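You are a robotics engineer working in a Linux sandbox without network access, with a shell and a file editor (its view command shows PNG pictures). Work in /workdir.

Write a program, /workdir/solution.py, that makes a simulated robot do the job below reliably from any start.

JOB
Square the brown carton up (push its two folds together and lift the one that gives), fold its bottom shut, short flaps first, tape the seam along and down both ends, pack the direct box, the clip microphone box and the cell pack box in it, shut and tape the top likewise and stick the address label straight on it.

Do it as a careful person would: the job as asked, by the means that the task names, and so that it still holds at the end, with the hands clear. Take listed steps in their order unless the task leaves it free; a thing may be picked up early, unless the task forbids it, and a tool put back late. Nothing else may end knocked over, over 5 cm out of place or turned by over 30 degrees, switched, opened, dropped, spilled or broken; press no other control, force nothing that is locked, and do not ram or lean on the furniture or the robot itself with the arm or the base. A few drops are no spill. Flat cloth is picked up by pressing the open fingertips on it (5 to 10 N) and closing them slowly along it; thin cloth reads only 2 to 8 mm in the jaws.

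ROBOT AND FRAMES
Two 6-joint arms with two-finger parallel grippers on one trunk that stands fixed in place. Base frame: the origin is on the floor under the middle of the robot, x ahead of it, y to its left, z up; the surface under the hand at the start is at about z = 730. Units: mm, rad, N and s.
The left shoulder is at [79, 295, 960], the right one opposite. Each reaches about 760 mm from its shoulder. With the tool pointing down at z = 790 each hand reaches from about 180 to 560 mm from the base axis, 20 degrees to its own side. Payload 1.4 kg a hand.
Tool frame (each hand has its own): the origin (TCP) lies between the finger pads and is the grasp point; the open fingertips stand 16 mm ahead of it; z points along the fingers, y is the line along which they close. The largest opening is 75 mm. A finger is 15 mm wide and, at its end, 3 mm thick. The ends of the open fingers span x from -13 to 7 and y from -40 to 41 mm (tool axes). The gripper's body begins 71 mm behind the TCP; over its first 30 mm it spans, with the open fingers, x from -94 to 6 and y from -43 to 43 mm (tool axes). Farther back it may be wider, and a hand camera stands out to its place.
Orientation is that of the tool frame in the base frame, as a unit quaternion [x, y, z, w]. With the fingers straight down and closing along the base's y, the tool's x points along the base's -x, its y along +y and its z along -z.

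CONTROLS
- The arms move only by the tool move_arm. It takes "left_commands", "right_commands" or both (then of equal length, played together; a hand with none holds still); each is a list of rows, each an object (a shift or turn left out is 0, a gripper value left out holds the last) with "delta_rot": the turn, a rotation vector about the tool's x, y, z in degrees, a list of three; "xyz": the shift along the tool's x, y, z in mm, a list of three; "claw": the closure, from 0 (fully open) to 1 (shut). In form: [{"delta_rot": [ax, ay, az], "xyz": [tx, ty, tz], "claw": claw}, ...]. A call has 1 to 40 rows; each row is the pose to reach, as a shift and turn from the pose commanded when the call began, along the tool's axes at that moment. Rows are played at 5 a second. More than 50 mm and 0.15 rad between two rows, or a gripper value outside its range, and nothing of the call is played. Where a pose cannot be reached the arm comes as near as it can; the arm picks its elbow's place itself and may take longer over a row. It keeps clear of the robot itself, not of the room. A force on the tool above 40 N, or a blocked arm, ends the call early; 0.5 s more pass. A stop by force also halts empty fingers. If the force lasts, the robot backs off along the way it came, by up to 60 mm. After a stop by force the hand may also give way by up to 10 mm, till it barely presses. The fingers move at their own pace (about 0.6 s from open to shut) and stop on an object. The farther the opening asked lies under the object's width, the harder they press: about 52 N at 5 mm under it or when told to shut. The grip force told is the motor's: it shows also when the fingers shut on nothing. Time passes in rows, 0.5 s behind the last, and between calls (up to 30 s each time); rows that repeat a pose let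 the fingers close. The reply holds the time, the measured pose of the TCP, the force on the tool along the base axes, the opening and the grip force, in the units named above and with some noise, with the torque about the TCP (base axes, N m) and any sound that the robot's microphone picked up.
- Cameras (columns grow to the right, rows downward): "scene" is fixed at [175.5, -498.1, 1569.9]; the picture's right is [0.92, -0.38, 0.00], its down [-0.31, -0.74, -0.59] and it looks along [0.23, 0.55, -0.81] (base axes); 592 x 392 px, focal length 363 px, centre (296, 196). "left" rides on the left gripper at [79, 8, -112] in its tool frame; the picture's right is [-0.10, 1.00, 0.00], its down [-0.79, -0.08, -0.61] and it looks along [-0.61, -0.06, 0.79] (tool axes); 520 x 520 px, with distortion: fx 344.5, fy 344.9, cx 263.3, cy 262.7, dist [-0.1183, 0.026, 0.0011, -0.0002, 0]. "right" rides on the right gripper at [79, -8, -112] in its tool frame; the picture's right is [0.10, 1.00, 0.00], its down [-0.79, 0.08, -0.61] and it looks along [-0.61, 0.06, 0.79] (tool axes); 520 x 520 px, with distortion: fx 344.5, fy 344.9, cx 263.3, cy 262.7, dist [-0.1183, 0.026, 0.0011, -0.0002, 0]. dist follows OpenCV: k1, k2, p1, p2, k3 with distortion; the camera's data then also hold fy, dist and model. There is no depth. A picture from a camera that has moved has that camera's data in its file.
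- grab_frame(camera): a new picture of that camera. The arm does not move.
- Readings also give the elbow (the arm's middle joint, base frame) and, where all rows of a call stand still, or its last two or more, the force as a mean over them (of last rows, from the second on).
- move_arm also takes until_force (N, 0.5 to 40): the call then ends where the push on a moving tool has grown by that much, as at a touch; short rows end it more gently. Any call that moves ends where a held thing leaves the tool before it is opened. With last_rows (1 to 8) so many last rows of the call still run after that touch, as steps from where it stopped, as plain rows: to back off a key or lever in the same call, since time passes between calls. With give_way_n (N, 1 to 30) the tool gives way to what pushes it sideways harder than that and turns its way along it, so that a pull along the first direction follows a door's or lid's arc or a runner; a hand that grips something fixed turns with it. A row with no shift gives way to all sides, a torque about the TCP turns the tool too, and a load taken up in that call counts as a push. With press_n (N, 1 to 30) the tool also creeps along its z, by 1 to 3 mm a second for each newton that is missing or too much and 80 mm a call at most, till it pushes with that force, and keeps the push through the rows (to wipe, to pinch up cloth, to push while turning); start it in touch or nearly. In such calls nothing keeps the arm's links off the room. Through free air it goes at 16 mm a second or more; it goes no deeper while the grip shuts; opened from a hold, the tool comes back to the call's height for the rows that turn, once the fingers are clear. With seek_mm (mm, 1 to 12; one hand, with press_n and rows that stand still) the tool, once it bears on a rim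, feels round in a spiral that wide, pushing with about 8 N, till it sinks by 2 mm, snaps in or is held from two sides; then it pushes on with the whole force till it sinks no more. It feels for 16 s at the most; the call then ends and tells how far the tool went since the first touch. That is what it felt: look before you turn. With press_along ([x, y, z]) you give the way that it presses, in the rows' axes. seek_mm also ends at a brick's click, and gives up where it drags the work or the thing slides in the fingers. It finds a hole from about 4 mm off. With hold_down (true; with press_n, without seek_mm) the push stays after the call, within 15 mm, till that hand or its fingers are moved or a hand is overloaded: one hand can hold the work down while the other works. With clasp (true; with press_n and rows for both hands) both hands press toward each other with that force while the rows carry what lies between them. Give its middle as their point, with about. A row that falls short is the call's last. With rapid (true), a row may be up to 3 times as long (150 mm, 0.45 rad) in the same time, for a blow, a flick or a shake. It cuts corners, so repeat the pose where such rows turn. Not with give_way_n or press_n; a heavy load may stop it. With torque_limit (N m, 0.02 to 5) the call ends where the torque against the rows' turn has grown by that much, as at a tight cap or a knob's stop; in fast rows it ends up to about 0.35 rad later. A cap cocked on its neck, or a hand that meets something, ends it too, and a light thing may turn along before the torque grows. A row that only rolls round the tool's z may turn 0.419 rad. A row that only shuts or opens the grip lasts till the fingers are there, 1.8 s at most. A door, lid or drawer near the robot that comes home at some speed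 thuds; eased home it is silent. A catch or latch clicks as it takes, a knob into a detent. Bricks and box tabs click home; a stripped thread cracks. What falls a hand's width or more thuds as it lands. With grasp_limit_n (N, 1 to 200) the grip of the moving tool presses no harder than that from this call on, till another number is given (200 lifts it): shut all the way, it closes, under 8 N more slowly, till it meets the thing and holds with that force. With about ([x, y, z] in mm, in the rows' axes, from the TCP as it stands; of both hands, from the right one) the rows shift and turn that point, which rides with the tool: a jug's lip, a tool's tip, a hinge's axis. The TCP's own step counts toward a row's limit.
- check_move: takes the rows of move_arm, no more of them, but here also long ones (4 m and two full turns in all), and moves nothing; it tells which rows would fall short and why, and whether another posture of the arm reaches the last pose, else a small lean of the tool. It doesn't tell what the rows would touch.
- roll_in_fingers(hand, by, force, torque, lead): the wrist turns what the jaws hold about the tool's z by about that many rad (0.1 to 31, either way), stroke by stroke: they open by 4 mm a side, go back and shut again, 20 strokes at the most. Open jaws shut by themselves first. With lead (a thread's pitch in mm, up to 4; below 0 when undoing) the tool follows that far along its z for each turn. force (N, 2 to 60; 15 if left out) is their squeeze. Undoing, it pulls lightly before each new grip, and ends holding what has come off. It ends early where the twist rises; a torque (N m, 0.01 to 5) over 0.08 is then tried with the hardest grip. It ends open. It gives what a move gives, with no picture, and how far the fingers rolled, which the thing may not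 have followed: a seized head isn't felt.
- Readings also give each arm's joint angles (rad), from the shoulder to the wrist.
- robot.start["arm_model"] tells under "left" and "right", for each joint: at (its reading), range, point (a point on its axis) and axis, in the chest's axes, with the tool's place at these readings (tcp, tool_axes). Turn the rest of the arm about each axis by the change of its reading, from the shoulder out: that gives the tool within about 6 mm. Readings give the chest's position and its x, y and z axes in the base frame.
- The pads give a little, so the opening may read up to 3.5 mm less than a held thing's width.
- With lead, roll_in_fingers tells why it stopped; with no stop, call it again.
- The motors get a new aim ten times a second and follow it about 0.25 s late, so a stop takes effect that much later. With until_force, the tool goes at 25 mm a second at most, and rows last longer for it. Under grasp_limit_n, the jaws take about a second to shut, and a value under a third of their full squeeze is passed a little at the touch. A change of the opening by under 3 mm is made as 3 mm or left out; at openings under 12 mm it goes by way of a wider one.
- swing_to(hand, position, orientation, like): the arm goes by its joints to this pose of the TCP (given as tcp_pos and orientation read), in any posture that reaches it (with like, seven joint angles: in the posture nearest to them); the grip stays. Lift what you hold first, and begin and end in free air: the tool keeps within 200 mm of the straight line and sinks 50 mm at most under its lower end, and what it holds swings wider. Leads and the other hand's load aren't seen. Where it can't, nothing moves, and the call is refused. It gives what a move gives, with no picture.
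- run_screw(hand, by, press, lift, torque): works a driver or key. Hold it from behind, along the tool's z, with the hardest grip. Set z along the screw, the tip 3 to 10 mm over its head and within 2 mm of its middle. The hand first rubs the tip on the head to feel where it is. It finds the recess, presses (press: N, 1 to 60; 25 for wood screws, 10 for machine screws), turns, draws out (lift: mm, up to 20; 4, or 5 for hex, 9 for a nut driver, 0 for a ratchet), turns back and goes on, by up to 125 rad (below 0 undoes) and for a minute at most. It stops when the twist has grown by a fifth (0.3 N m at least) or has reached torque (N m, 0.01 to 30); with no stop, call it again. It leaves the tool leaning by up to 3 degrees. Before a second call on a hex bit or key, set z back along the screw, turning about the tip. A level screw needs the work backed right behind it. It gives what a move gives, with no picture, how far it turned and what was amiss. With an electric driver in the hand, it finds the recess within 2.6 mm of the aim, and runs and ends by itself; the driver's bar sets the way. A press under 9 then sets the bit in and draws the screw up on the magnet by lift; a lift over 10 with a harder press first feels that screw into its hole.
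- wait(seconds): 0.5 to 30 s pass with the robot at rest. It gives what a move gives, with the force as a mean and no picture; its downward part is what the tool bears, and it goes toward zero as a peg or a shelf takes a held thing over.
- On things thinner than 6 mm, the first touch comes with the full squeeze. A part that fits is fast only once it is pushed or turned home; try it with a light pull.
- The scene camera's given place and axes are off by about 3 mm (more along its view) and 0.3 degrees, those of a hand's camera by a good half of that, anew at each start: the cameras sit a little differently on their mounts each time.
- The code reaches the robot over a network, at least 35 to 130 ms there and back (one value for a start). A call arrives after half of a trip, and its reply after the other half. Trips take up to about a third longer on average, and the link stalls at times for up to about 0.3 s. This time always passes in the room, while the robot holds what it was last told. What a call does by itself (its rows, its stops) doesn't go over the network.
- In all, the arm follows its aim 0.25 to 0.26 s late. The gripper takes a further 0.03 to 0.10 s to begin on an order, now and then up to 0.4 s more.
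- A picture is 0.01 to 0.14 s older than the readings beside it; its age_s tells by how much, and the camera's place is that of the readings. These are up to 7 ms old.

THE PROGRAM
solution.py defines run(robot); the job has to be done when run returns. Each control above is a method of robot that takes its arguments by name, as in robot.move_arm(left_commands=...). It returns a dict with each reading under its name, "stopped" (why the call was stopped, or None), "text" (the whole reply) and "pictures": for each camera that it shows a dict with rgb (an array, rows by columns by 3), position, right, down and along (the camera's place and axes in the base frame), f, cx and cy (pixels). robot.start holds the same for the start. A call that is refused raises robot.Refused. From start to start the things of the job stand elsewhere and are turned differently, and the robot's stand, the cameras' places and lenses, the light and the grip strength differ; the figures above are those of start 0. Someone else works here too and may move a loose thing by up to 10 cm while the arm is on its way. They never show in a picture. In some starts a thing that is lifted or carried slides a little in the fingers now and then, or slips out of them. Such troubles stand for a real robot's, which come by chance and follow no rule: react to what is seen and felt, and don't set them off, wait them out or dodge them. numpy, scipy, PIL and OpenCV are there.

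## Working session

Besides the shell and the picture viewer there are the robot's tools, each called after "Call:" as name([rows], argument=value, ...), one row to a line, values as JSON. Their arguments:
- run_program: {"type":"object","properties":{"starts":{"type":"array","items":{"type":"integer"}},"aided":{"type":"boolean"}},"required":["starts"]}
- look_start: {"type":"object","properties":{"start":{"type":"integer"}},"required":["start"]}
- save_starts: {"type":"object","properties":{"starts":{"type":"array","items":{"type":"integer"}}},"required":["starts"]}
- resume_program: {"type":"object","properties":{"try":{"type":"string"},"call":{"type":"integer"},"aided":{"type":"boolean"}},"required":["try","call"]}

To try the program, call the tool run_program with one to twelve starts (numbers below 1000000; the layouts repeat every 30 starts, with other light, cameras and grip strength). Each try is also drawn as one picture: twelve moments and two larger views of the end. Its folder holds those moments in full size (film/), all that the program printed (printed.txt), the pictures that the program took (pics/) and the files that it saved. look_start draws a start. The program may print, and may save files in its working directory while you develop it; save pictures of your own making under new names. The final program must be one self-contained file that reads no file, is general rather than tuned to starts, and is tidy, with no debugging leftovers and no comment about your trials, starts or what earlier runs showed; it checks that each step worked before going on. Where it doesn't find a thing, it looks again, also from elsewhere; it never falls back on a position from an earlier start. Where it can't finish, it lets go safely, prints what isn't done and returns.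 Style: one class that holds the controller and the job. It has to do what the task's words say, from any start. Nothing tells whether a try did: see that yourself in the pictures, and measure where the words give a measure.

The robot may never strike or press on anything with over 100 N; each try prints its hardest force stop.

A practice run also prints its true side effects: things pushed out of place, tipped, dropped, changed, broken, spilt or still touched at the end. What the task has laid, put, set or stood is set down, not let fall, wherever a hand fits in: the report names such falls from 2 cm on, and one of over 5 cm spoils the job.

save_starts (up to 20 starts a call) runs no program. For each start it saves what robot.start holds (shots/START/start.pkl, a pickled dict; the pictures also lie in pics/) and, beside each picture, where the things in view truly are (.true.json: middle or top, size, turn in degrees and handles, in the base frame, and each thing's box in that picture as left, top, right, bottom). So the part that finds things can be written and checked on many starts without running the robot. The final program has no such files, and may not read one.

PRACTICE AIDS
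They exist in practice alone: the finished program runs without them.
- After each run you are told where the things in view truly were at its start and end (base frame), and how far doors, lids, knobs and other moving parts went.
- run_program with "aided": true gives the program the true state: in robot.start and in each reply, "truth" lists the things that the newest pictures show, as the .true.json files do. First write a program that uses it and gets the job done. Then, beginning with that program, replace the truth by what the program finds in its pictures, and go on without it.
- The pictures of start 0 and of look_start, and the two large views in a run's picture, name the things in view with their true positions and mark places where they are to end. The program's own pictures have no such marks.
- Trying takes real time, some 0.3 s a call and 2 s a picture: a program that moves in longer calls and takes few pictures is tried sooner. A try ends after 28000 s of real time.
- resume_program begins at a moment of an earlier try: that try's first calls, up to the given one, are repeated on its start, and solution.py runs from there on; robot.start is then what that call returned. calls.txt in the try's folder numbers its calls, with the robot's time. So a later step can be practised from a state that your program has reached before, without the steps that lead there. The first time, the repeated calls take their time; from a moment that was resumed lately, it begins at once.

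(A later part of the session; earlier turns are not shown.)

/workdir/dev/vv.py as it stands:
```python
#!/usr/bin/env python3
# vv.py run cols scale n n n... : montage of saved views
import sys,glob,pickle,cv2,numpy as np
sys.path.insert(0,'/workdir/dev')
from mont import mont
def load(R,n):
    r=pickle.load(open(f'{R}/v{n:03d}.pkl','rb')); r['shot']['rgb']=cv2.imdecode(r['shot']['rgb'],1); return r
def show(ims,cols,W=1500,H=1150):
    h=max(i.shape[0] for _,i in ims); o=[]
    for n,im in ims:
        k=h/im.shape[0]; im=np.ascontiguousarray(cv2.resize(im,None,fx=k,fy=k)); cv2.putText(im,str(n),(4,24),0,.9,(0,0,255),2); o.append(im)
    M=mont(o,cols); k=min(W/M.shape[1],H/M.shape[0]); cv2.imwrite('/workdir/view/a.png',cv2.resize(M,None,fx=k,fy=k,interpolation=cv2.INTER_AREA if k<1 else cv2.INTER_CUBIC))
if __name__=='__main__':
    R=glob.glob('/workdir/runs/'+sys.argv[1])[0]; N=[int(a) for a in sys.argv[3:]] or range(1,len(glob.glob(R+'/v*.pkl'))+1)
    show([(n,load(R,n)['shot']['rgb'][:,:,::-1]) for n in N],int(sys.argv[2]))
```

```bash
cd /workdir; cat src/b_motion.py; cat dev/dbg.py; cat dev/b.py; cat dev/t5.py
```

```text
class Packer:
    """The controller and the job."""

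    def __init__(self, robot):
        self.robot = robot
        self.reply = robot.start
        self.random = np.random.default_rng(0)
        self.error = {hand: np.zeros(len(ARM_SPREAD)) for hand in HANDS}
        self.error['scene'] = np.zeros(len(SCENE_SPREAD))
        self.aim = {hand: self.joints(hand) for hand in HANDS}
        self.width = {hand: WIDEST for hand in HANDS}
        self.mounts = {hand: self.mount(hand) for hand in HANDS}
        self.busy = ()
        self.adrift = set()
        self.things = {}
        self.unseen = [part((700, 0, TABLE), (540, 900, 105)), part((900, 0, TABLE), (300, 900, 290))]
        self.sounds = []
        self.table = None
        self.turns = LYING
        self.stations = {}
        self.homes = {}
        self.gun_worth = 20
        self.trim = np.zeros(3)
        self.mislaid = set()
        self.taped = []
        self.packed = []
        self.jumbled = False
        self.holds = []
        self.labelled = False

    # ------------------------------------------------------------------------------------ true kinematics

    def joints(self, hand):
        return np.delete(np.array(self.reply[hand + '_joint angles'], float), 2)

    def foot(self, hand):
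        """Pose that takes the nominal arm to where it really stands."""
        error, pivot = self.error[hand], SHOULDER[hand] - 40 * UP
        R = turn(error[6:9])
        return pivot - R @ pivot + error[9:12], R

    def forward(self, hand, q):
        """True joint points, TCP and tool axes at these joint readings."""
        points, _, p, R = chain(hand, q + self.error[hand][:6] + sag(hand, q))
        shift, tilt = self.foot(hand)
        return points @ tilt.T + shift, p @ tilt.T + shift, tilt @ R

    def inverse(self, hand, pose):
        """Joint readings at which the tool truly has this pose."""
        shift, tilt = self.foot(hand)
        q = solve_arm(hand, (pose[0] - shift) @ tilt, tilt.T @ pose[1]) - self.error[hand][:6]
        return q - sag(hand, q)

    def pose(self, hand):
        return self.forward(hand, self.joints(hand))[1:]

    def aimed(self, hand):
        return self.forward(hand, self.aim[hand])[1:]

    def spot(self, hand, spot=(-1.5, 0, 16)):
        p, R = self.pose(hand)
        return p + R @ vec(*spot)

    def pushing(self, hand, pose, *loads):
        """The aim at which the soft arm rests at a pose while it exerts (point, force) loads."""
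        q = self.inverse(hand, pose)
        if slack(q) < -12:
            return pose
        points, axes, p, _ = chain(hand, q)
        torque = sum((axes * np.cross(point + p - pose[0] - points, force)).sum(1) for point, force in loads)
        return self.forward(hand, q + torque / 1000 / STIFFNESS)[1:]

    # ------------------------------------------------------------------------------------------ clearance

    def load(self, hand):
        return next((thing for thing in self.things.values() if thing.holder == hand), None)

    def load_balls(self, thing, grip):
        """Balls that fill a thing which has this pose in the tool frame."""
        inside = copy.copy(thing)
        inside.p, inside.R = grip
        balls = []
        for piece in parts_of(inside, hidden=True):
            radius = max(piece.half.min(), 8)
            points = lattice(piece, max(1.2 * radius, 25), radius)
            balls.append(np.c_[points, np.full(len(points), radius)])
        return np.vstack(balls)

    def balls(self, hand, q, width=None, load=True, as_read=False):
        """Balls that cover an arm at a posture, or at each of a stack; load may be a (thing, grip) pair."""
        points, *_, p, R = chain(hand, q) if as_read else self.forward(hand, q)
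        local = hand_balls(hand, self.width[hand] if width is None else width)
        if load is True:
            load = self.load(hand) and (self.load(hand), self.load(hand).grip)
        if load:
            local = np.vstack([local, self.load_balls(*load)])
        links = [(0, 0, 50), (1, .25, 42), (1, .5, 42), (1, .75, 42), (2, 0, 46), (2, .2, 44), (2, .4, 44),
                 (2, .6, 42), (2, .8, 40), (3, 0, 40), (3, .5, 40)]
        arm = np.stack([points[..., k, :] * (1 - t) + points[..., k + 1, :] * t for k, t, _ in links], -2)
        centres = np.concatenate([arm, p[..., None, :] + local[:, :3] @ np.swapaxes(R, -1, -2)], -2)
        radii = np.r_[[radius for _, _, radius in links], local[:, 3]]
        return np.concatenate([centres, np.broadcast_to(radii[:, None], centres.shape[:-1] + (1,))], -1)

    def obstacles(self, skip=()):
        """The parts of all that stands around, but for the named things."""
        pieces = PLATFORM + self.unseen + ([] if 'table' in skip else [TABLE_TOP])
        for thing in self.things.values():
            if thing.name not in skip and not thing.holder:
                pieces = pieces + parts_of(thing, hidden=True)
        return pieces

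    def clearance(self, hand, q, skip=(), width=None, load=True):
        """Distance of an arm from the room, the things and its own foot."""
        balls = self.balls(hand, q, width, load)
        foot = beads(SHOULDER[hand] - 150 * UP, SHOULDER[hand], 62, 4)
        gap = np.minimum(gaps(balls, self.obstacles(skip)), ball_gaps(balls[..., 9:, :], foot))
        return np.minimum(gap, ball_gaps(balls[..., 11:, :], balls[..., 1:5, :]))

    def apart(self, hand, q, width=None):
        """Distance of an arm from the other one."""
        return ball_gaps(self.balls(hand, q, width), self.balls(OTHER[hand], self.aim[OTHER[hand]]))

    def leeway(self, hand, q, others):
        """How far an arm is from where the robot, which goes by its readings, stops it short of the other one."""
        other = self.balls(OTHER[hand], others, load=None, as_read=True).reshape(-1, 4)
        return ball_gaps(self.balls(hand, q, load=None, as_read=True), other) - 50

    def route(self, hand, goal, width=None, room=22):
        """Postures that lead to a goal through free air and keep a load over the table; None if there are none."""
        ends, load = np.array([self.aim[hand], goal]), self.load(hand)
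        weight = vec(400, 400, 350, 220, 200, 130)

        def margins(q):
            _, p, R = self.forward(hand, q)
            over_table = self.on_table((p + R @ load.grip[0])[:, None]) - 30 if load else np.full(len(q), room)
            return np.c_[self.clearance(hand, q, width=width), self.apart(hand, q, width) - room,
                         self.leeway(hand, q, self.aim[OTHER[hand]]), over_table]

        tight = np.minimum(margins(ends), room) - 2

        def free(q):
            away = np.linalg.norm((q[:, None] - ends) * weight, axis=-1)
            wrist = self.forward(hand, q)[0][:, 4] - SHOULDER[hand]
            ahead = (rz(SIDE[hand] * np.degrees(q[:, 0])) @ wrist[..., None])[:, 0, 0]
            need = np.minimum((tight + away[..., None] * (0.08, 0.08, 0.08, 0)).min(1), room)
            return (margins(q) >= need).all(1) & (ahead > 70)

        def passable(a, b):
            return free(np.linspace(a, b, 3 + int(np.linalg.norm((a - b) * weight) / 14))[1:-1]).all()

        if passable(*ends):
            return [goal]
        _, p, R = self.forward(hand, ends)
        nodes, known = ends, {(0, 1): False}
        for spread in (0.2, 0.4, 0.7):
            lifts = [self.inverse(hand, (p + up * UP - back * R[..., 2], R))
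                     for up, back in self.random.uniform(0, 400 * spread, (12, 2)) * (1, 0.6)]
            line = np.linspace(*ends, 60) + self.random.normal(0, spread, (60, 6)) - vec(0, spread / 2, 0, 0, 0, 0)
            fresh = np.vstack(lifts + [line])
            fresh = fresh[slack(fresh) > 3]
            nodes = np.vstack([nodes, fresh[free(fresh)]]) if len(fresh) else nodes
            cost = np.linalg.norm((nodes[:, None] - nodes) * weight, axis=-1) + 60
            for _ in range(120):
                for (i, j), good in known.items():
                    cost[i, j] = cost[j, i] = cost[i, j] if good else np.inf
                before = dijkstra(cost, indices=0, return_predecessors=True)[1]
                if before[1] < 0:
                    break
                way = [1]
                while way[0]:
                    way.insert(0, before[way[0]])
                for edge in map(tuple, np.sort(np.c_[way[:-1], way[1:]])):
                    if edge not in known:
                        known[edge] = passable(*nodes[list(edge)])
                    if not known[edge]:
                        break
                else:
                    return list(nodes[way[1:]])
        return None

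    # --------------------------------------------------------------------------------------------- moving

    def call(self, control, **arguments):
        self.reply = getattr(self.robot, control)(**arguments)
        self.sounds.append(str(self.reply.get('heard') or ''))
        for thing in self.things.values():
            if thing.holder:
                thing.p, thing.R = compose(self.pose(thing.holder), thing.grip)
        return self.reply

    def anchor(self, hand):
        """Makes the arm's aim known again, by aiming it at where it is."""
        self.aim[hand] = np.clip(self.joints(hand), LOWER, UPPER)
        self.adrift.discard(hand)
        _, _, p, R = chain(hand, self.aim[hand])
        try:
            self.call('swing_to', hand=hand, position=p.tolist(),
                      orientation=Rotation.from_matrix(R).as_quat().tolist(), like=self.reply[hand + '_joint angles'])
        except self.robot.Refused:
            self.aim[hand] = self.joints(hand)

    def play(self, postures, width=None, hold=0, **options):
        """Plays equally long lists of postures; a width is one opening or one for each posture."""
        count = len(next(iter(postures.values())))
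        width = {hand: np.broadcast_to(opening, count) for hand, opening in (width or {}).items()}
        rows, last = [], dict(self.aim)
        for k in list(range(count)) + [count - 1] * hold:
            pieces = 1
            while True:
                cut = {hand: np.linspace(last[hand], postures[hand][k], pieces + 1) for hand in postures}
                poses = [list(zip(*chain(hand, cut[hand])[2:])) for hand in cut]
                if all(steps_between(a, b, 45, 0.14) == 1 for line in poses for a, b in zip(line, line[1:])):
                    break
                pieces += 1
            rows += [(k, {hand: cut[hand][i + 1] for hand in cut}) for i in range(pieces)]
            last = rows[-1][1]
        for first in range(0, len(rows), 40):
            batch, commands = rows[first:first + 40], {}
            for hand in postures:
                origin = invert(chain(hand, self.aim[hand])[2:])
                commands[hand + '_commands'] = []
                for k, posture in batch:
                    p, R = compose(origin, chain(hand, posture[hand])[2:])
                    row = {'xyz': p.tolist(), 'delta_rot': np.degrees(turn_between(np.eye(3), R)).tolist()}
                    if hand in width:
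                        self.width[hand] = float(np.clip(width[hand][k], 0, WIDEST))
                        row['claw'] = 1 - self.width[hand] / WIDEST
                    commands[hand + '_commands'].append(row)
            stopped = self.call('move_arm', **commands, **options)['stopped']
            self.aim.update(batch[-1][1])
            self.adrift.update(hand for hand in HANDS for key in self.reply if f'{hand} hand out of reach' in key)
            if stopped:
                for hand in HANDS:
                    self.anchor(hand)
                raise RuntimeError(f'a move was stopped: {stopped}')

    def posture(self, hand, pose):
        """Joint readings for a pose; at the limits of the arm the tool leans a little about its fingertips."""
        q = self.inverse(hand, pose)
        if slack(q) < 0:
            R = np.array([lean for lean, _ in LEANS]) @ pose[1]
            q = self.inverse(hand, (pose[0] + 16 * (pose[1][:, 2] - R[..., 2]), R))
            worth = np.minimum(slack(q), 0) + 0.001 * slack(q) - 0.3 * vec(*[angle for _, angle in LEANS])
            q = q[worth.argmax()]
        if slack(q) < -6:
            raise RuntimeError(f'the {hand} hand cannot reach {pose[0].round()}')
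        return np.clip(q, LOWER, UPPER)

    def move(self, paths, step=25, width=None, **options):
        """Moves one hand or both along straight lines to a pose, or through equally long lists of poses."""
        paths = {hand: [self.aimed(hand)] + (path if isinstance(path, list) else [path])
                 for hand, path in paths.items()}
        postures, counts = {hand: [] for hand in paths}, []
        for leg in range(len(next(iter(paths.values()))) - 1):
            counts.append(max(steps_between(path[leg], path[leg + 1], step, 0.11) for path in paths.values()))
            for hand, path in paths.items():
                postures[hand] += [self.posture(hand, blend(path[leg], path[leg + 1], (k + 1) / counts[-1]))
                                   for k in range(counts[-1])]
        width = {hand: np.repeat(np.broadcast_to(opening, len(counts)), counts)
                 for hand, opening in (width or {}).items()}
        self.play(postures, width, **options)
        for hand in self.adrift.intersection(paths):
            if np.linalg.norm(self.pose(hand)[0] - self.aimed(hand)[0]) > 35:
                raise RuntimeError(f'the {hand} hand has not come to its aim')

    def move_both(self, pose_of, *stages, **options):
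        """Moves both hands through the poses that a function gives for a hand and each stage's arguments."""
        self.move({hand: [pose_of(hand, *stage) for stage in stages] for hand in HANDS}, **options)

    def grip(self, hand, width, **options):
        self.play({hand: [self.aim[hand]] * 3}, {hand: width}, **options)

    def travel(self, hand, goal, width=None, hold=1):
        """Takes an arm through free air to a pose or a posture, sending the other arm aside if need be."""
        goal = self.posture(hand, goal) if isinstance(goal, tuple) else goal
        other, widest = OTHER[hand], max(self.width[hand], width or 0)
        if hand in self.adrift:
            self.anchor(hand)
        for room in (22, 22, 22, 8):
            clear = self.clearance(hand, goal, width=widest) > -8 and self.apart(hand, goal, widest) > 0
            way = self.route(hand, goal, widest, room) if clear or room < 22 else None
            if way and self.follow(hand, way, width, hold):
                return
            if way:
                self.back_off(hand)
            if other not in self.busy and not self.at_rest(other):
                self.follow(other, self.route(other, self.resting(other)) or [self.aim[other]])
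        raise RuntimeError(f'the {hand} arm finds no free way')

    def gather(self, poses, width):
        """Takes one hand or both through free air to their poses."""
        for k, (hand, pose) in enumerate(poses.items()):
            with self.keeping(*list(poses)[:k]):
                self.travel(hand, pose, width.get(hand), hold=2)

    def follow(self, hand, way, width=None, hold=1):
        """Leads an arm through some postures; tells whether it has arrived."""
        postures = [q for q in way for _ in range(2)][:-1]
        self.play({hand: postures}, None if width is None else {hand: width}, hold)
        arrived = np.abs(self.joints(hand) - self.aim[hand]).max() < (0.2 if self.load(hand) else 0.07)
        if not arrived or hand in self.adrift:
            self.anchor(hand)
            if arrived:
                self.play({hand: way[-1:]}, hold=hold)
        return arrived

    def resting(self, hand):
        s = SIDE[hand]
        return self.inverse(hand, (vec(75, 560 * s, 1040), rz(87 * s) @ ry(-25) @ DOWN))

    def at_rest(self, hand):
        return np.abs(self.aim[hand] - self.resting(hand)).max() < 0.01

    def rest(self, *hands):
        for hand in hands:
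            if not self.at_rest(hand):
                self.travel(hand, self.resting(hand))

    @contextmanager
    def keeping(self, *hands):
        """Within this, these hands are not sent out of the other one's way."""
        before, self.busy = self.busy, self.busy + hands
        try:
            yield
        finally:
            self.busy = before

    def back_off(self, hand):
        """Takes a hand straight away from what it is close to, by the way that gains the most room."""
        (p, R), q, plans = self.pose(hand), self.joints(hand), []
        if self.clearance(hand, q) > 12 and self.apart(hand, q) > 75:
            return
        for back, up, aside, ahead, pitch in itertools.product((0, 1), (0, 1, 2), (0, 1), (0, 1), (0, 15)):
            way = -back * R[:, 2] + vec(ahead, aside * SIDE[hand], up)
            if way.any():
                poses = [(p + 70 * share * unit(way), ry(-pitch * share) @ R) for share in (0.2, 0.5, 1)]
                apart = self.apart(hand, np.array([self.inverse(hand, pose) for pose in poses]))
                room = np.minimum(self.ease(hand, poses, None, load=True), 15) + 0.5 * np.minimum(apart, 110)
                plans.append((room.sum() + back - ahead, poses[-1]))
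        self.play({hand: [self.posture(hand, blend((p, R), max(plans, key=lambda plan: plan[0])[1], share))
                          for share in np.linspace(0, 1, 7)[1:]]}, hold=1)

    def settle(self, hand, pose, within=1.5):
        """Leans the aim against sag and friction till the tool is at a pose; gives the shift that took."""
        for _ in range(3):
            miss = pose[0] + 16 * pose[1][:, 2] - self.spot(hand, (0, 0, 16))
            if np.linalg.norm(miss) < within:
                break
            self.move({hand: shifted(self.aimed(hand), np.clip(0.8 * miss, -8, 8))}, hold=1)
        return self.aimed(hand)[0] - pose[0]

    def feel(self, hand, direction, spot, limit):
        """Creeps along a direction till a spot of the tool stops following; gives that spot's place."""
        places = [self.spot(hand, spot)]
        for _ in range(int(limit / 2)):
            self.move({hand: shifted(self.aimed(hand), 2 * direction)}, hold=1)
            places.append(self.spot(hand, spot))
            if len(places) > 3 and (places[-1] - places[-3]) @ direction < 1.6:
                return places[-2]
        raise RuntimeError(f'the {hand} hand feels nothing where it should')

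    def dwell(self, seconds):
        self.call('wait', seconds=seconds)

    def heard(self, sound, since):
        return any(sound in heard for heard in self.sounds[since:])


# ================================================================ dev only
import os, sys, pickle, base64, zlib, time, traceback
np.set_printoptions(suppress=True, linewidth=200, precision=1)
if os.path.exists('.link'): sys.stdout = open('log.txt', 'w', buffering=1)
KNOWN = {'stops so far', 'stopped', 'text', 't', 'truth', 'pictures', 'chest position', 'chest axes', 'heard'} | {h + k for h in HANDS for k in ('_tcp_pos', '_orientation', '_contact_force', '_wrist_torque', '_width', '_gripper_force', '_joint angles', '_elbow')}
class Dbg(Packer):
    npic = 0; truth = {}; fresh = {}
    def mount(self, hand): return None if STATE else super().mount(hand)
    def log(self, *a): print(f"[{self.reply['t']:.0f}]", *a)
    def call(self, control, **a):
        r = super().call(control, **a)
        ex = {k: v for k, v in r.items() if k not in KNOWN and 'joints allow' not in k and 'mean force' not in k}
        if r.get('stopped'): self.log('STOP', str(r['stopped'])[:150], [f.name for f in traceback.extract_stack()[-7:-2]])
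        elif ex: self.log('EXTRA', str(ex)[:200], [f.name for f in traceback.extract_stack()[-7:-2]])
        return r
    def picture(self, camera):
        r = self.robot.grab_frame(camera=camera); self.npic += 1
        self.fresh = {t['name']: t for t in r.get('truth', [])}; self.truth = {**self.truth, **self.fresh}
        self.seen = {**(self.seen if getattr(self, 'seen_t', 0) == self.reply['t'] else {}), **self.fresh}; self.seen_t = self.reply['t']
        shot = r['pictures'][camera]
        rec = dict(camera=camera, shot={**shot, 'rgb': cv2.imencode('.png', shot['rgb'])[1]}, reply={k: v for k, v in self.reply.items() if k not in ('pictures', 'truth', 'text')}, truth=self.fresh, error=copy.deepcopy(self.error), things=copy.deepcopy(self.things), where=[f.name for f in traceback.extract_stack()[-6:-1]])
        pickle.dump(rec, open(f'v{self.npic:03d}.pkl', 'wb'))
        v = self.view_of(camera, shot); v.n = self.npic
        return v
    def carton_truth(self, T):
        a = 90
        for n, f in (('left wall', lambda v: v), ('right wall', lambda v: v), ('back wall', lambda v: 180 - v)):
            if 'brown carton ' + n in T: a = f(T['brown carton ' + n]['now'])
        e = vec(-cos(a), sin(a), 0); O = {'front': vec(0, -2, 0), 'back': vec(0, 2, 0), 'left': 2 * np.cross(e, UP), 'right': -2 * np.cross(e, UP)}
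        M = []; Q = []; s = f'a{a:.0f}'
        for w, m in {'left': vec(100, 0, 0), 'right': vec(-100, 0, 0), 'front': -70 * e, 'back': 70 * e}.items():
            t = T.get('brown carton' if w == 'front' else f'brown carton {w} wall')
            if t: M.append(m + O[w]); Q.append(t['centre'])
            for end, sg in (('top', 1), ('bottom', -1)):
                t = T.get(f'brown carton {w} {end} flap')
                if t: M.append(m + O[w] + vec(0, 0, sg * (51 if w in ('front', 'back') else 47))); Q.append(t['pivot'])
        for end in ('bottom', 'top'): s += ' ' + end[0] + '/'.join(f"{T[k]['now']:.0f}" if k in T else '?' for k in [f'brown carton {w} {end} flap' for w in ('left', 'right', 'front', 'back')])
        M = np.array(M); Q = np.array(Q, float)
        if len(M) < 3: return None, None, s
        R = Rotation.align_vectors(Q - Q.mean(0), M - M.mean(0))[0].as_matrix(); return Q.mean(0) - R @ M.mean(0), R, s
    def versus(self, thing):
        T = self.seen; o = f'{fmt(thing.p)}'
        if thing.name == 'carton':
            p, R, s = self.carton_truth(T); o += f" y{bearing(thing.R[:, 0]) - 90:.0f} s{thing.shape[0]:.0f}"
            if p is not None: o += f" e{fmt(thing.p - p)}{fmt(np.degrees(turn_between(np.eye(3), thing.R @ R.T)))} {s}"
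        elif NAMES.get(thing.name, thing.name) in T:
            t = T[NAMES.get(thing.name, thing.name)]; o += f" e{fmt(thing.p - t['centre'])}"
            if not thing.holder: o += f" {wrap(bearing(thing.R[:, 0]) - t['yaw'], 180):.0f} tilt{t.get('tilt')}"
        return o
    def place(self, thing, views, *a, **k):
        old = thing.p; r = super().place(thing, views, *a, **k)
        if VERBOSE or (not r and len(views) > 1) or (r and thing.name == 'carton') or np.linalg.norm(thing.p - old) > 5:
            self.log(' see', thing.name[:6], ','.join(f'{v.camera[0]}{v.n}' for v in views), 'ok' if r else 'NO', f'm{thing.match:.2f} d{thing.doubt:.1f}', self.versus(thing))
        return r
    def check_grip(self, hand):
        t = self.load(hand); old = t.grip; super().check_grip(hand)
        p, R = compose(t.grip, invert(old)); self.log(' grip', t.name[:6], f'v{self.npic} m{t.match:.2f} d{t.doubt:.1f} by{fmt(t.grip[0] - old[0])} {np.degrees(np.linalg.norm(turn_between(np.eye(3), R))):.0f}deg', self.versus(t))
    def roll(self, *stages):
        for st in stages:
            n = len(self.sounds); super().roll(st)
            if not ROLL: continue
            (c, Y), g = self.frame(), self.things['gun']; T = {t['name']: t for t in self.reply.get('truth', [])}; o = ''
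            p, R, s = self.carton_truth(T); t = T.get('blue tape gun')
            if t and p is not None:
                a = unit(np.array(t['centre']) - t['handles'][0]); b = g.R @ unit(vec(93.5, 17.8, 0))
                r = t['centre'] + turn(np.cross(b, a)) @ g.R @ ROLLER; Yt = rz(bearing(R[:, 0]) - 90)
                o = f'true{fmt((r - p) @ Yt - 54 * UP)} C{fmt(p)}y{bearing(Yt[:, 0]):.0f} {s[s.find(" ") + 1:]}'
            self.log('  roll', st[:2], fmt((g.p + g.R @ ROLLER - c) @ Y - 54 * UP), o, ''.join(self.sounds[n:])[:30])
    def in_carton(self, name):
        r = super().in_carton(name); self.log(' in_carton', name, r, self.versus(self.things[name])); return r
    def lagging(self, *a):
        r = super().lagging(*a); a[0] == 'left' and r < 1 or self.log(f' lag {a[0][0]} {r:.1f}'); return r
    def checkpoint(self, name):
        s = {k: v for k, v in vars(self).items() if k not in ('robot', 'reply', 'truth', 'fresh', 'seen') and not callable(v)}
        pickle.dump(dict(t=self.reply['t'], state=s), open(f'ck_{name}.pkl', 'wb'))
    def attempt(self, name, step):
        names = [n for n, _ in self.steps()] + ['put the tape gun back']
        if name in names:
            k = names.index(name)
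            if k < self.first: return True
            if k >= LAST: raise SystemExit
            self.first = k; self.checkpoint(k); self.log('==', k, name, f'cpu{time.process_time():.0f}')
        def run():
            try: step()
            except RuntimeError as e:
                self.log('TROUBLE', e, [f.name for f in traceback.extract_tb(e.__traceback__)[1:]]); self.troubles += 1
                self.picture('scene')
                if self.troubles > TROUBLES: raise SystemExit
                raise
        return super().attempt(name, run)
    first = 0; troubles = 0; seen = {}
NAMES = {'gun': 'blue tape gun', 'feeder': 'label feeder', 'label': 'address label'}
VERBOSE = False; ROLL = False; LAST = 99; TROUBLES = 0
def fmt(v): return '(' + ' '.join(f'{x:.0f}'.replace('-0', '0') if abs(x) < .5 else f'{x:.0f}' for x in v) + ')'
def traced(name):
    def f(self, *a, **k):
        if name in 'tape tip_by_flap tip_by_clasp pack_box fold_short_flaps fold_long_flaps'.split(): self.checkpoint(f"t{self.reply['t']:.0f}")
        self.log(name, *[x if isinstance(x, str) else fmt(x[0]) for x in a if isinstance(x, str) or (isinstance(x, tuple) and len(x) == 2 and name != 'take')])
        return getattr(Packer, name)(self, *a, **k)
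    setattr(Dbg, name, f)
for n in 'drag pick_label lay_label take set_down raise_fold tip_by_flap tip_by_clasp slide fold_short_flaps fold_long_flaps bend_flaps_out tape pack_box lay_tape recover views_around'.split(): traced(n)
def main(robot):
    d = Dbg(robot)
    if STATE: vars(d).update(pickle.loads(zlib.decompress(base64.b64decode(STATE)))['state']); d.troubles = 0; [vars(t).setdefault(k, v) for n, t in d.things.items() for k, v in vars(new_thing(n, t.colour, t.parts, t.p[2] - TABLE)).items()]
    else: pickle.dump(dict(robot.start), open('start.pkl', 'wb'))
    return d
#!/usr/bin/env python3
# b.py final | b.py tN [run stage] : builds solution.py
import sys,glob,base64,zlib,pickle
s=''.join(open(f).read() for f in sorted(glob.glob('/workdir/src/*.py')))
if sys.argv[1]!='final':
    s+=open('/workdir/dev/dbg.py').read()
    st='None'
    if len(sys.argv)>2:
        R=glob.glob('/workdir/runs/'+(sys.argv[2] if '_' in sys.argv[2] else f'{int(sys.argv[2]):03d}_*'))[0]; b=open(f'{R}/ck_{sys.argv[3]}.pkl','rb').read(); t=pickle.loads(b)['t']
        n=[int(l.split()[0]) for l in open(R+'/calls.txt') if l.split()[0].isdigit() and abs(float(l.split()[1])-t)<.06 and 'grab' not in l]
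        print(R.split('/')[-1],'call',n); st=repr(base64.b64encode(zlib.compress(b)))
    s+=f'\nSTATE={st}\n'+open(f'/workdir/dev/{sys.argv[1]}.py').read()
open('/workdir/solution.py','w').write(s)
TROUBLES = 12
def run(robot):
    d = main(robot)
    try: d.work()
    except SystemExit: pass
    d.log('end', f'cpu{time.process_time():.0f}', {k: fmt(np.r_[v[0][:2], bearing(v[1][:, 0])]) for k, v in d.stations.items()})
    t = d.truth.get('address label'); print(t and {k: t.get(k) for k in ('centre', 'yaw', 'tilt', 'foot_top_z')})
```

```bash
cd /workdir; ls runs | tail -15; ls runs/102_122 | head; head -5 runs/102_122/calls.txt; cat dev/tabs.py
```

```text
S_start62
S_start63
S_start64
S_start65
S_start67
S_start68
S_start69
S_start70
S_start71
S_start72
S_start73
S_start75
S_start78
S_start80
S_start85
from vv import *
import json,os
L={141:(382,-153,176),143:(407,-115,182),120:(398,-144,178),121:(400,-123,180),122:(408,-143,183),123:(390,-138,176),124:(399,-140,178),125:(406,-126,179),126:(386,-121,177),127:(390,-115,177),128:(391,-133,177),129:(396,-114,176)}
ims=[]
for s,(x,y,a) in L.items():
    a=np.radians(a-180); X=np.array([np.cos(a),np.sin(a),0]); Y=np.array([-X[1],X[0],0]); c=np.array([x,y,782.])+37*X
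    F=sorted(glob.glob(f'/workdir/runs/102_start{s}/pics/*.json'))[-75:]
    for side in (1,-1):
        u,v=np.meshgrid(np.arange(-95,95,.8),np.arange(80,-75,-.8)); Pw=c+side*104*Y+u[...,None]*X*-side+v[...,None]*np.array([0,0,1.]); best=[]
        for i,f in enumerate(F):
            j=json.load(open(f)); p=np.array(j['position']); R=np.array([j['right'],j['down'],j['along']]).T; w=c+side*104*Y; d=p-w; n=np.linalg.norm(d)
            face=side*d@Y/n
            if face<.08: continue
            l=(Pw-p)@R
            if l[...,2].min()<40: continue
            q=l[...,:2]/l[...,2:]
            if 'dist' in j: r2=(q**2).sum(-1,keepdims=True); q=q*(1+j['dist'][0]*r2+j['dist'][1]*r2**2)
            im=cv2.remap(cv2.imread(f[:-4]+'png'),(q*j['f']+(j['cx'],j['cy'])).astype('f4'),None,1)
            h=cv2.cvtColor(im,cv2.COLOR_BGR2HSV)[40:160,50:190]; brown=((h[...,0]>5)&(h[...,0]<24)&(h[...,1]>55)&(h[...,2]>40)).mean()
            best.append((brown**3*(face/n*1000)**.5*(1+i/60),os.path.basename(f)[:5],im))
        b=max(best,key=lambda b:b[0]) if best else (0,'none',np.zeros((194,238,3),'u1'))
        ims.append((f"{s}{'L' if side>0 else 'R'} {b[1]}",np.clip(b[2]*1.4,0,255).astype('u1')))
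show(ims,6,1500,900)
head: cannot open 'runs/102_122/calls.txt' for reading: No such file or directory
```

```bash
cd /workdir; cat src/a_poses.py | sed -n 1,140p; grep -n "ROLLER\|GUN_WORK" src/a_*.py
```

```text
# ------------------------------------------------------------------------------------------- tool poses
# c is the carton's middle and Y its heading: x away from the robot, y along the seams to the left.

FOLD_SPOT = {'left': (0, -3, 16), 'right': (0, -30, 16)}
FOLD_LEAN = {'left': -33, 'right': 30}
FOLD_WIDTH = {'left': 0, 'right': 60}
# The height of each fingertip's edge when it sits in a fold, and when the finger rests on the table.
FOLD_HEIGHT = {'left': 2.3, 'right': 9.5}
FOLD_HEEL = {'left': 2.8, 'right': 1.0}
# How far ahead of its middle and how high the carton is clasped as it lies or stands, and the hands' pitch.
CLASP = {LYING: (0, 848, 10), INVERTED: (-44, 851, 62), LYING_AGAIN: (0, 848, 10), UPRIGHT: (-44, 800, 52)}
LIFT = 32
LABEL_ASIDE = -36
STANDING = {INVERTED: TABLE + 121, UPRIGHT: TABLE + 53}
# Tool poses on the gun's handle: the one that works with it, and those that may carry it.
GUN_WORK = vec(-42, -18.5, -2), rz(180) @ DOWN
GUN_CARRY = [(GUN_WORK[0], ry(-pitch) @ GUN_WORK[1]) for pitch in (0, 12, -12)]
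GUN_CARRY += [(vec(-72, -18.5, -2), ry(-pitch) @ DOWN) for pitch in (0, 10, 20, 30, 40, 50)]
GUN_CARRY += [(vec(-52, -18.5, -2), ry(-pitch) @ GUN_WORK[1]) for pitch in (-24, 24)]
# Where each box goes in the carton, how far from its middle it is gripped, and how the hand leans there.
PACKING = {'direct box': ((-7, -11), 22, 0), 'clip microphone box': ((18, -37), 36, -8),
           'cell pack box': ((16, 60), -12, -9)}


def level(point, height):
    return vec(point[0], point[1], height)


def at_fold(hand, c, Y, out, height):
    """A leaning fingertip beside a fold of the flat carton."""
    point = level(c, TABLE + height) + Y @ vec(0, SIDE[hand] * (174 + out), 0)
    return tip_at(point, Y @ rx(FOLD_LEAN[hand]) @ DOWN, FOLD_SPOT[hand])


def in_notch(foot, Y, shear, up=0):
    """The right pad's corner in the notch on top of the wall that stands on foot, and that corner's place."""
    point = foot + Y @ vec(0, -140 * cos(shear) - 2, 140 * sin(shear) + up)
    return tip_at(point, Y @ rx(np.interp(shear, (100, 130), (30, 12))) @ DOWN, FOLD_SPOT['right']), point


def hinged_at(c, Y, foot, tipped):
    """The middle of the tube when it is tipped about its far lower edge, which is foot ahead of its middle."""
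    return c + Y @ (np.eye(3) - ry(tipped)) @ vec(foot, 0, -74)


def at_fork(c, Y, tipped, pitch, depth, low=0):
    """The right fingers around the upper near flap of the tube, whose edge is depth inside and low under them."""
    R = Y @ ry(90 - pitch) @ rz(25) @ ry(90) @ rz(-90)
    return c + Y @ ry(tipped) @ vec(-121, 0, 72) + R @ vec(0, -low, depth - 16), R


def astride(hand, point, Y, pitch, out):
    """An open hand whose lower pad faces an end wall, level with a point of the carton's middle plane.

    Close to the robot the hand leans more, so that its camera keeps clear.
    """
    s = SIDE[hand]
    for lean in range(44, 67):
        p, R = tip_at(point + Y @ vec(0, s * (104 + out), 0), Y @ ry(-pitch) @ rx(-s * lean) @ DOWN,
                      (-1.5, s * 37.5, 16))
        if (p + R @ vec(79, 8 * s, -112))[0] > 210:
            break
    return p, R


def sideways(hand, lean, pitch):
    """Tool axes of a hand that reaches in from its own side with the camera underneath."""
    return ry(-pitch) @ rx(-SIDE[hand] * lean) @ rz(-90 * SIDE[hand]) @ DOWN


def on_short_flap(hand, c, Y, angle, radius=56, out=0):
    """Tool pose, point of touch and way of the push for shut fingers that fold a short flap in."""
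    s = SIDE[hand]
    normal = Y @ vec(0, s * cos(angle), sin(angle))
    point = c + Y @ vec(8, s * (102 - radius * sin(angle)), 47 + radius * cos(angle)) + (2 + out) * normal
    R = Y @ sideways(hand, np.interp(angle, (0, 90, 135, 160), (52, 45, 36, 25)), 6)
    return tip_at(point, R, (np.interp(angle, (35, 60), (-9, 6)), 0, 16)), point, -normal


def inside_short_flap(hand, c, Y, angle, radius=55, out=0):
    """The same for the outer pad of a hand that bends a short flap outward."""
    s = SIDE[hand]
    normal = Y @ vec(0, s * cos(angle), -sin(angle))
    point = c + Y @ vec(0, s * (102 + radius * sin(angle)), 47 + radius * cos(angle)) - (2 + out) * normal
    R = Y @ ry(-10) @ rx(-s * np.interp(angle, (0, 70), (8, 45))) @ DOWN
    return tip_at(point, R, (-1.5, -s * 25, 16)), point, normal


def on_long_flap(hand, c, Y, angle, radius=56, out=0):
    """The same for a long flap: the left hand has the far one, the right hand the near one."""
    s = SIDE[hand]
    normal = Y @ vec(s * cos(angle), 0, sin(angle))
    point = (c + Y @ vec(s * (72 - radius * sin(angle)), 8 + 4 * s, 51 + radius * cos(angle))
             + (2 + out + 5 * cos(angle)) * normal)
    R = Y @ sideways(hand, np.interp(angle, (0, 40), (58, 52)), 8)
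    return tip_at(point, R, (6 * sin(angle), 0, 16)), point, -normal


def on_both_flaps(c, Y, angle, up=0):
    """Tool pose, point of touch and opening for the left hand with a finger on each long flap."""
    point = c + Y @ vec(0, 80, 51 + 52 * cos(angle) + 2 * sin(angle) + up)
    return tip_at(point, Y @ sideways('left', 45, 0), (6, 0, 16)), point, 2 * (72 - 52 * sin(angle))


def over_the_gun(c, Y, up, x=8, heading=-80, roll=-48):
    """The left fingertips on the shut flaps, reaching over the gun at the carton's left end."""
    return tip_at(c + Y @ vec(x, 0, 54 + up), Y @ rz(heading) @ ry(-34) @ rz(roll) @ DOWN)


def gun_at(c, Y, place, raised):
    """Pose of the gun with its roller at a place, counted from the middle of the carton's top."""
    R = Y @ rz(-90) @ rx(90) @ rz(-raised)
    return c + Y @ (place + 54 * UP) - R @ ROLLER, R


def box_grip(thing, yaw, pitch, offset, depth):
    """Tool pose in a box's frame, and the box's width between the pads."""
    half = thing.parts[0].half
    point = rz(yaw) @ vec(-offset, 0, half[2] - depth)
    return tip_at(point, rz(yaw) @ ry(-pitch) @ DOWN), 2 * half[1 if yaw % 180 == 0 else 0]


def righting_grips(gun):
    """The grips from above on the handle of a gun that is not flat, the girth there and the roll of those grips."""
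    roll = -90 * np.sign(gun.R[2, 1]) if on_edge(gun) else 180
    grips = [(vec(x, -18.5, 0) + rx(roll) @ UP, rx(roll) @ ry(-pitch) @ rz(spin) @ DOWN)
             for pitch in range(-36, 61, 12) for spin in (0, 180)
             for x in ((-48, -72) if roll == 180 else (-64 - max(pitch, 0) / 4,))]
    hand = hand_balls('right', 66)
    return ([(p, R) for p, R in grips if gaps(np.c_[p + hand[:, :3] @ R.T, hand[:, 3]], GUN + GUN_NOSE) > 4],
            22 if roll == 180 else 34, roll)


def opening_for(name, girth):
    return min(WIDEST, girth + (44 if name == 'gun' else 20))


def label_axes(pitch, skew, flip):
src/a_geometry.py:253:ROLLER = vec(141.5, -50.5, 0)
src/a_poses.py:18:GUN_WORK = vec(-42, -18.5, -2), rz(180) @ DOWN
src/a_poses.py:19:GUN_CARRY = [(GUN_WORK[0], ry(-pitch) @ GUN_WORK[1]) for pitch in (0, 12, -12)]
src/a_poses.py:21:GUN_CARRY += [(vec(-52, -18.5, -2), ry(-pitch) @ GUN_WORK[1]) for pitch in (-24, 24)]
src/a_poses.py:115:    return c + Y @ (place + 54 * UP) - R @ ROLLER, R
```

```bash
cd /workdir; ls runs/102_start122 | head; head -5 runs/102_start122/calls.txt; wc -l runs/102_start122/calls.txt; grep -n -i "rip\|snap" runs/102_start122/calls.txt | head; cat runs/102_start122/printed.txt; ls runs/102_start122/film
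```

```text
calls.txt
film
film.png
pics
printed.txt
solution.py
1 3.2 s move_arm
2 6.3 s move_arm
3 6.4 s grab_frame
4 10.8 s move_arm
5 10.9 s grab_frame
680 runs/102_start122/calls.txt
The label is 0 degrees off the line of the seam.
The carton is packed, shut, taped and labelled.
00_0s.png
01_231s.png
02_420s.png
03_633s.png
04_717s.png
05_823s.png
06_907s.png
07_1080s.png
08_1090s.png
09_1163s.png
10_1173s.png
11_1197s.png
```

```bash
cd /workdir; cat src/i_work.py; sed -n 245,275p src/a_geometry.py
```

```text
    # ---------------------------------------------------------------------------------------------- the job

    def prepare(self):
        if not self.stations:
            self.choose_stations()
        self.ready_gun()
        self.park_boxes()

    def shut_bottom(self):
        self.turn_to(INVERTED)
        self.bring('tape')
        self.shut()

    def finish(self):
        self.let_go()
        self.return_gun()
        self.rest(*HANDS)

    def let_go(self):
        """Takes the hands away from the work and sets down what they hold, but for the sticky label."""
        for hand in HANDS:
            self.anchor(hand)
            thing = self.load(hand)
            if thing and not self.holding(hand, thing.girth):
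                self.grip(hand, opening_for(thing.name, thing.girth))
                thing.holder, thing.R = None, rz(bearing(thing.R[:, 0]))
                thing.p = level(thing.p, TABLE + thing.height)
                self.mislaid.add(thing.name)
            elif not thing and self.reply[hand + '_gripper_force'] > 4:
                self.grip(hand, self.reply[hand + '_width'] + 16)
            self.back_off(hand)
        for hand in HANDS:
            if self.load(hand) and self.load(hand).origin:
                self.set_down(hand, self.load(hand).origin)
            self.rest(hand)

    def recover(self):
        """Lets go after a mishap and finds out how things stand."""
        self.let_go()
        if 'carton' in self.things and self.stations:
            self.find_carton()
            for name in sorted(self.mislaid):
                self.find_fallen(name)
                if name == 'gun':
                    self.right_gun()
                self.mislaid.remove(name)
            self.review()

    def steps(self):
        return [('find the things', self.survey),
                ('make room', self.prepare),
                ('square the carton', self.square),
                ('shut and tape the bottom', self.shut_bottom),
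                ('turn the carton upright', lambda: self.turn_to(UPRIGHT)),
                ('pack the boxes', self.pack),
                ('shut and tape the top', self.shut),
                ('stick the label on', self.label)]

    def attempt(self, name, step):
        """Tries a step a few times; tells whether it got done."""
        for tried in range(10):
            try:
                if tried:
                    self.recover()
                step()
                return True
            except (RuntimeError, self.robot.Refused) as trouble:
                print(f'Trying to {name}: {trouble}.')
        return False

    def work(self):
        steps = self.steps()
        while steps and self.attempt(*steps[0]):
            steps.pop(0)
        if steps:
            self.attempt('let go', self.let_go)
        if 'gun' in self.homes and not self.attempt('put the tape gun back', self.finish):
            steps.append(('put the tape gun back', self.finish))
        if steps:
            print('Not done: ' + '; '.join(name for name, _ in steps) + '.')
        else:
            print('The carton is packed, shut, taped and labelled.')
              - 2 * a[..., :3] @ np.swapaxes(b[..., :3], -1, -2))
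    return (np.sqrt(np.maximum(square, 0)) - a[..., 3:] - b[..., None, :, 3]).min((-1, -2))


BOXES = {'direct box': ('orange', vec(98, 47, 35)),
         'clip microphone box': ('purple', vec(109, 44, 32)),
         'cell pack box': ('green', vec(61, 51, 29))}
WEIGHTS = {'gun': 3.5, 'carton': 0.0, 'label': 0.0}
ROLLER = vec(141.5, -50.5, 0)
GUN = [part((38, 9, -0.5), (53, 53, 24), sides=20), part((-86.5, -18.5, 0), (17.5, 13, 62.5), ry(90), sides=8)]
GUN_HUB = lattice(part((0, 0, 24), (14, 14, 0)), 14)
GUN_SHAFT = lattice(part((-102, -18.5, 0), (40, 0, 0)), 16)
GUN_RIM = GUN[0].centre + rz(np.arange(-45, 136, 30)) @ vec(44, 0, 0)
GUN_NOSE = [part((95, -35, 0), (58, 27, 28))]
GUN_PLATE = [part((40, -20, -27), (112, 38, 2))]
# The gun's axes and height as it may rest: flat, on its back, on its nose and on either edge.
GUN_RESTS = [(np.eye(3), 29), (rx(180), 26), (rx(-90) @ rz(47), 87), (rx(-90) @ rz(-21), 49), (rx(90) @ rz(6), 47)]
FEEDER = [part((0, 4, -0.5), (59.5, 55, 37))]
FEEDER_LIP = [part((0, -55, 35), (45, 4, 2)), part((0, -70, 30), (31, 16, 12))]
LABEL = [part((0, 0, 0), (28, 45, 0.3))]
LABEL_ON_FEEDER = vec(0, -38, 37.5)
LEAFLET = [part((0, 0, 0), (2, 210, 148), ry(27))]
LEAFLET_STAND = [part((20, 0, -8), (20, 228, 148), ry(27))]
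PLATFORM = [part((-125, 0, 430), (300, 450, 430)), part((0, 0, 1200), (80, 70, 500))]
TABLE_TOP = part((700, 0, TABLE - 200), (900, 1500, 200))

# The carton's own x runs along its seams, y from its front to its back wall and z from its bottom to its top.
# Its shape is the angle between its walls, then the angles of its flaps: two short and two long at each end.
SHEAR, BOTTOM, TOP = 0, 1, 5
ON_ITS_FRONT = np.array([[0.0, 0, 1], [1, 0, 0], [0, 1, 0]])
LYING, INVERTED, LYING_AGAIN, UPRIGHT = range(4)
```

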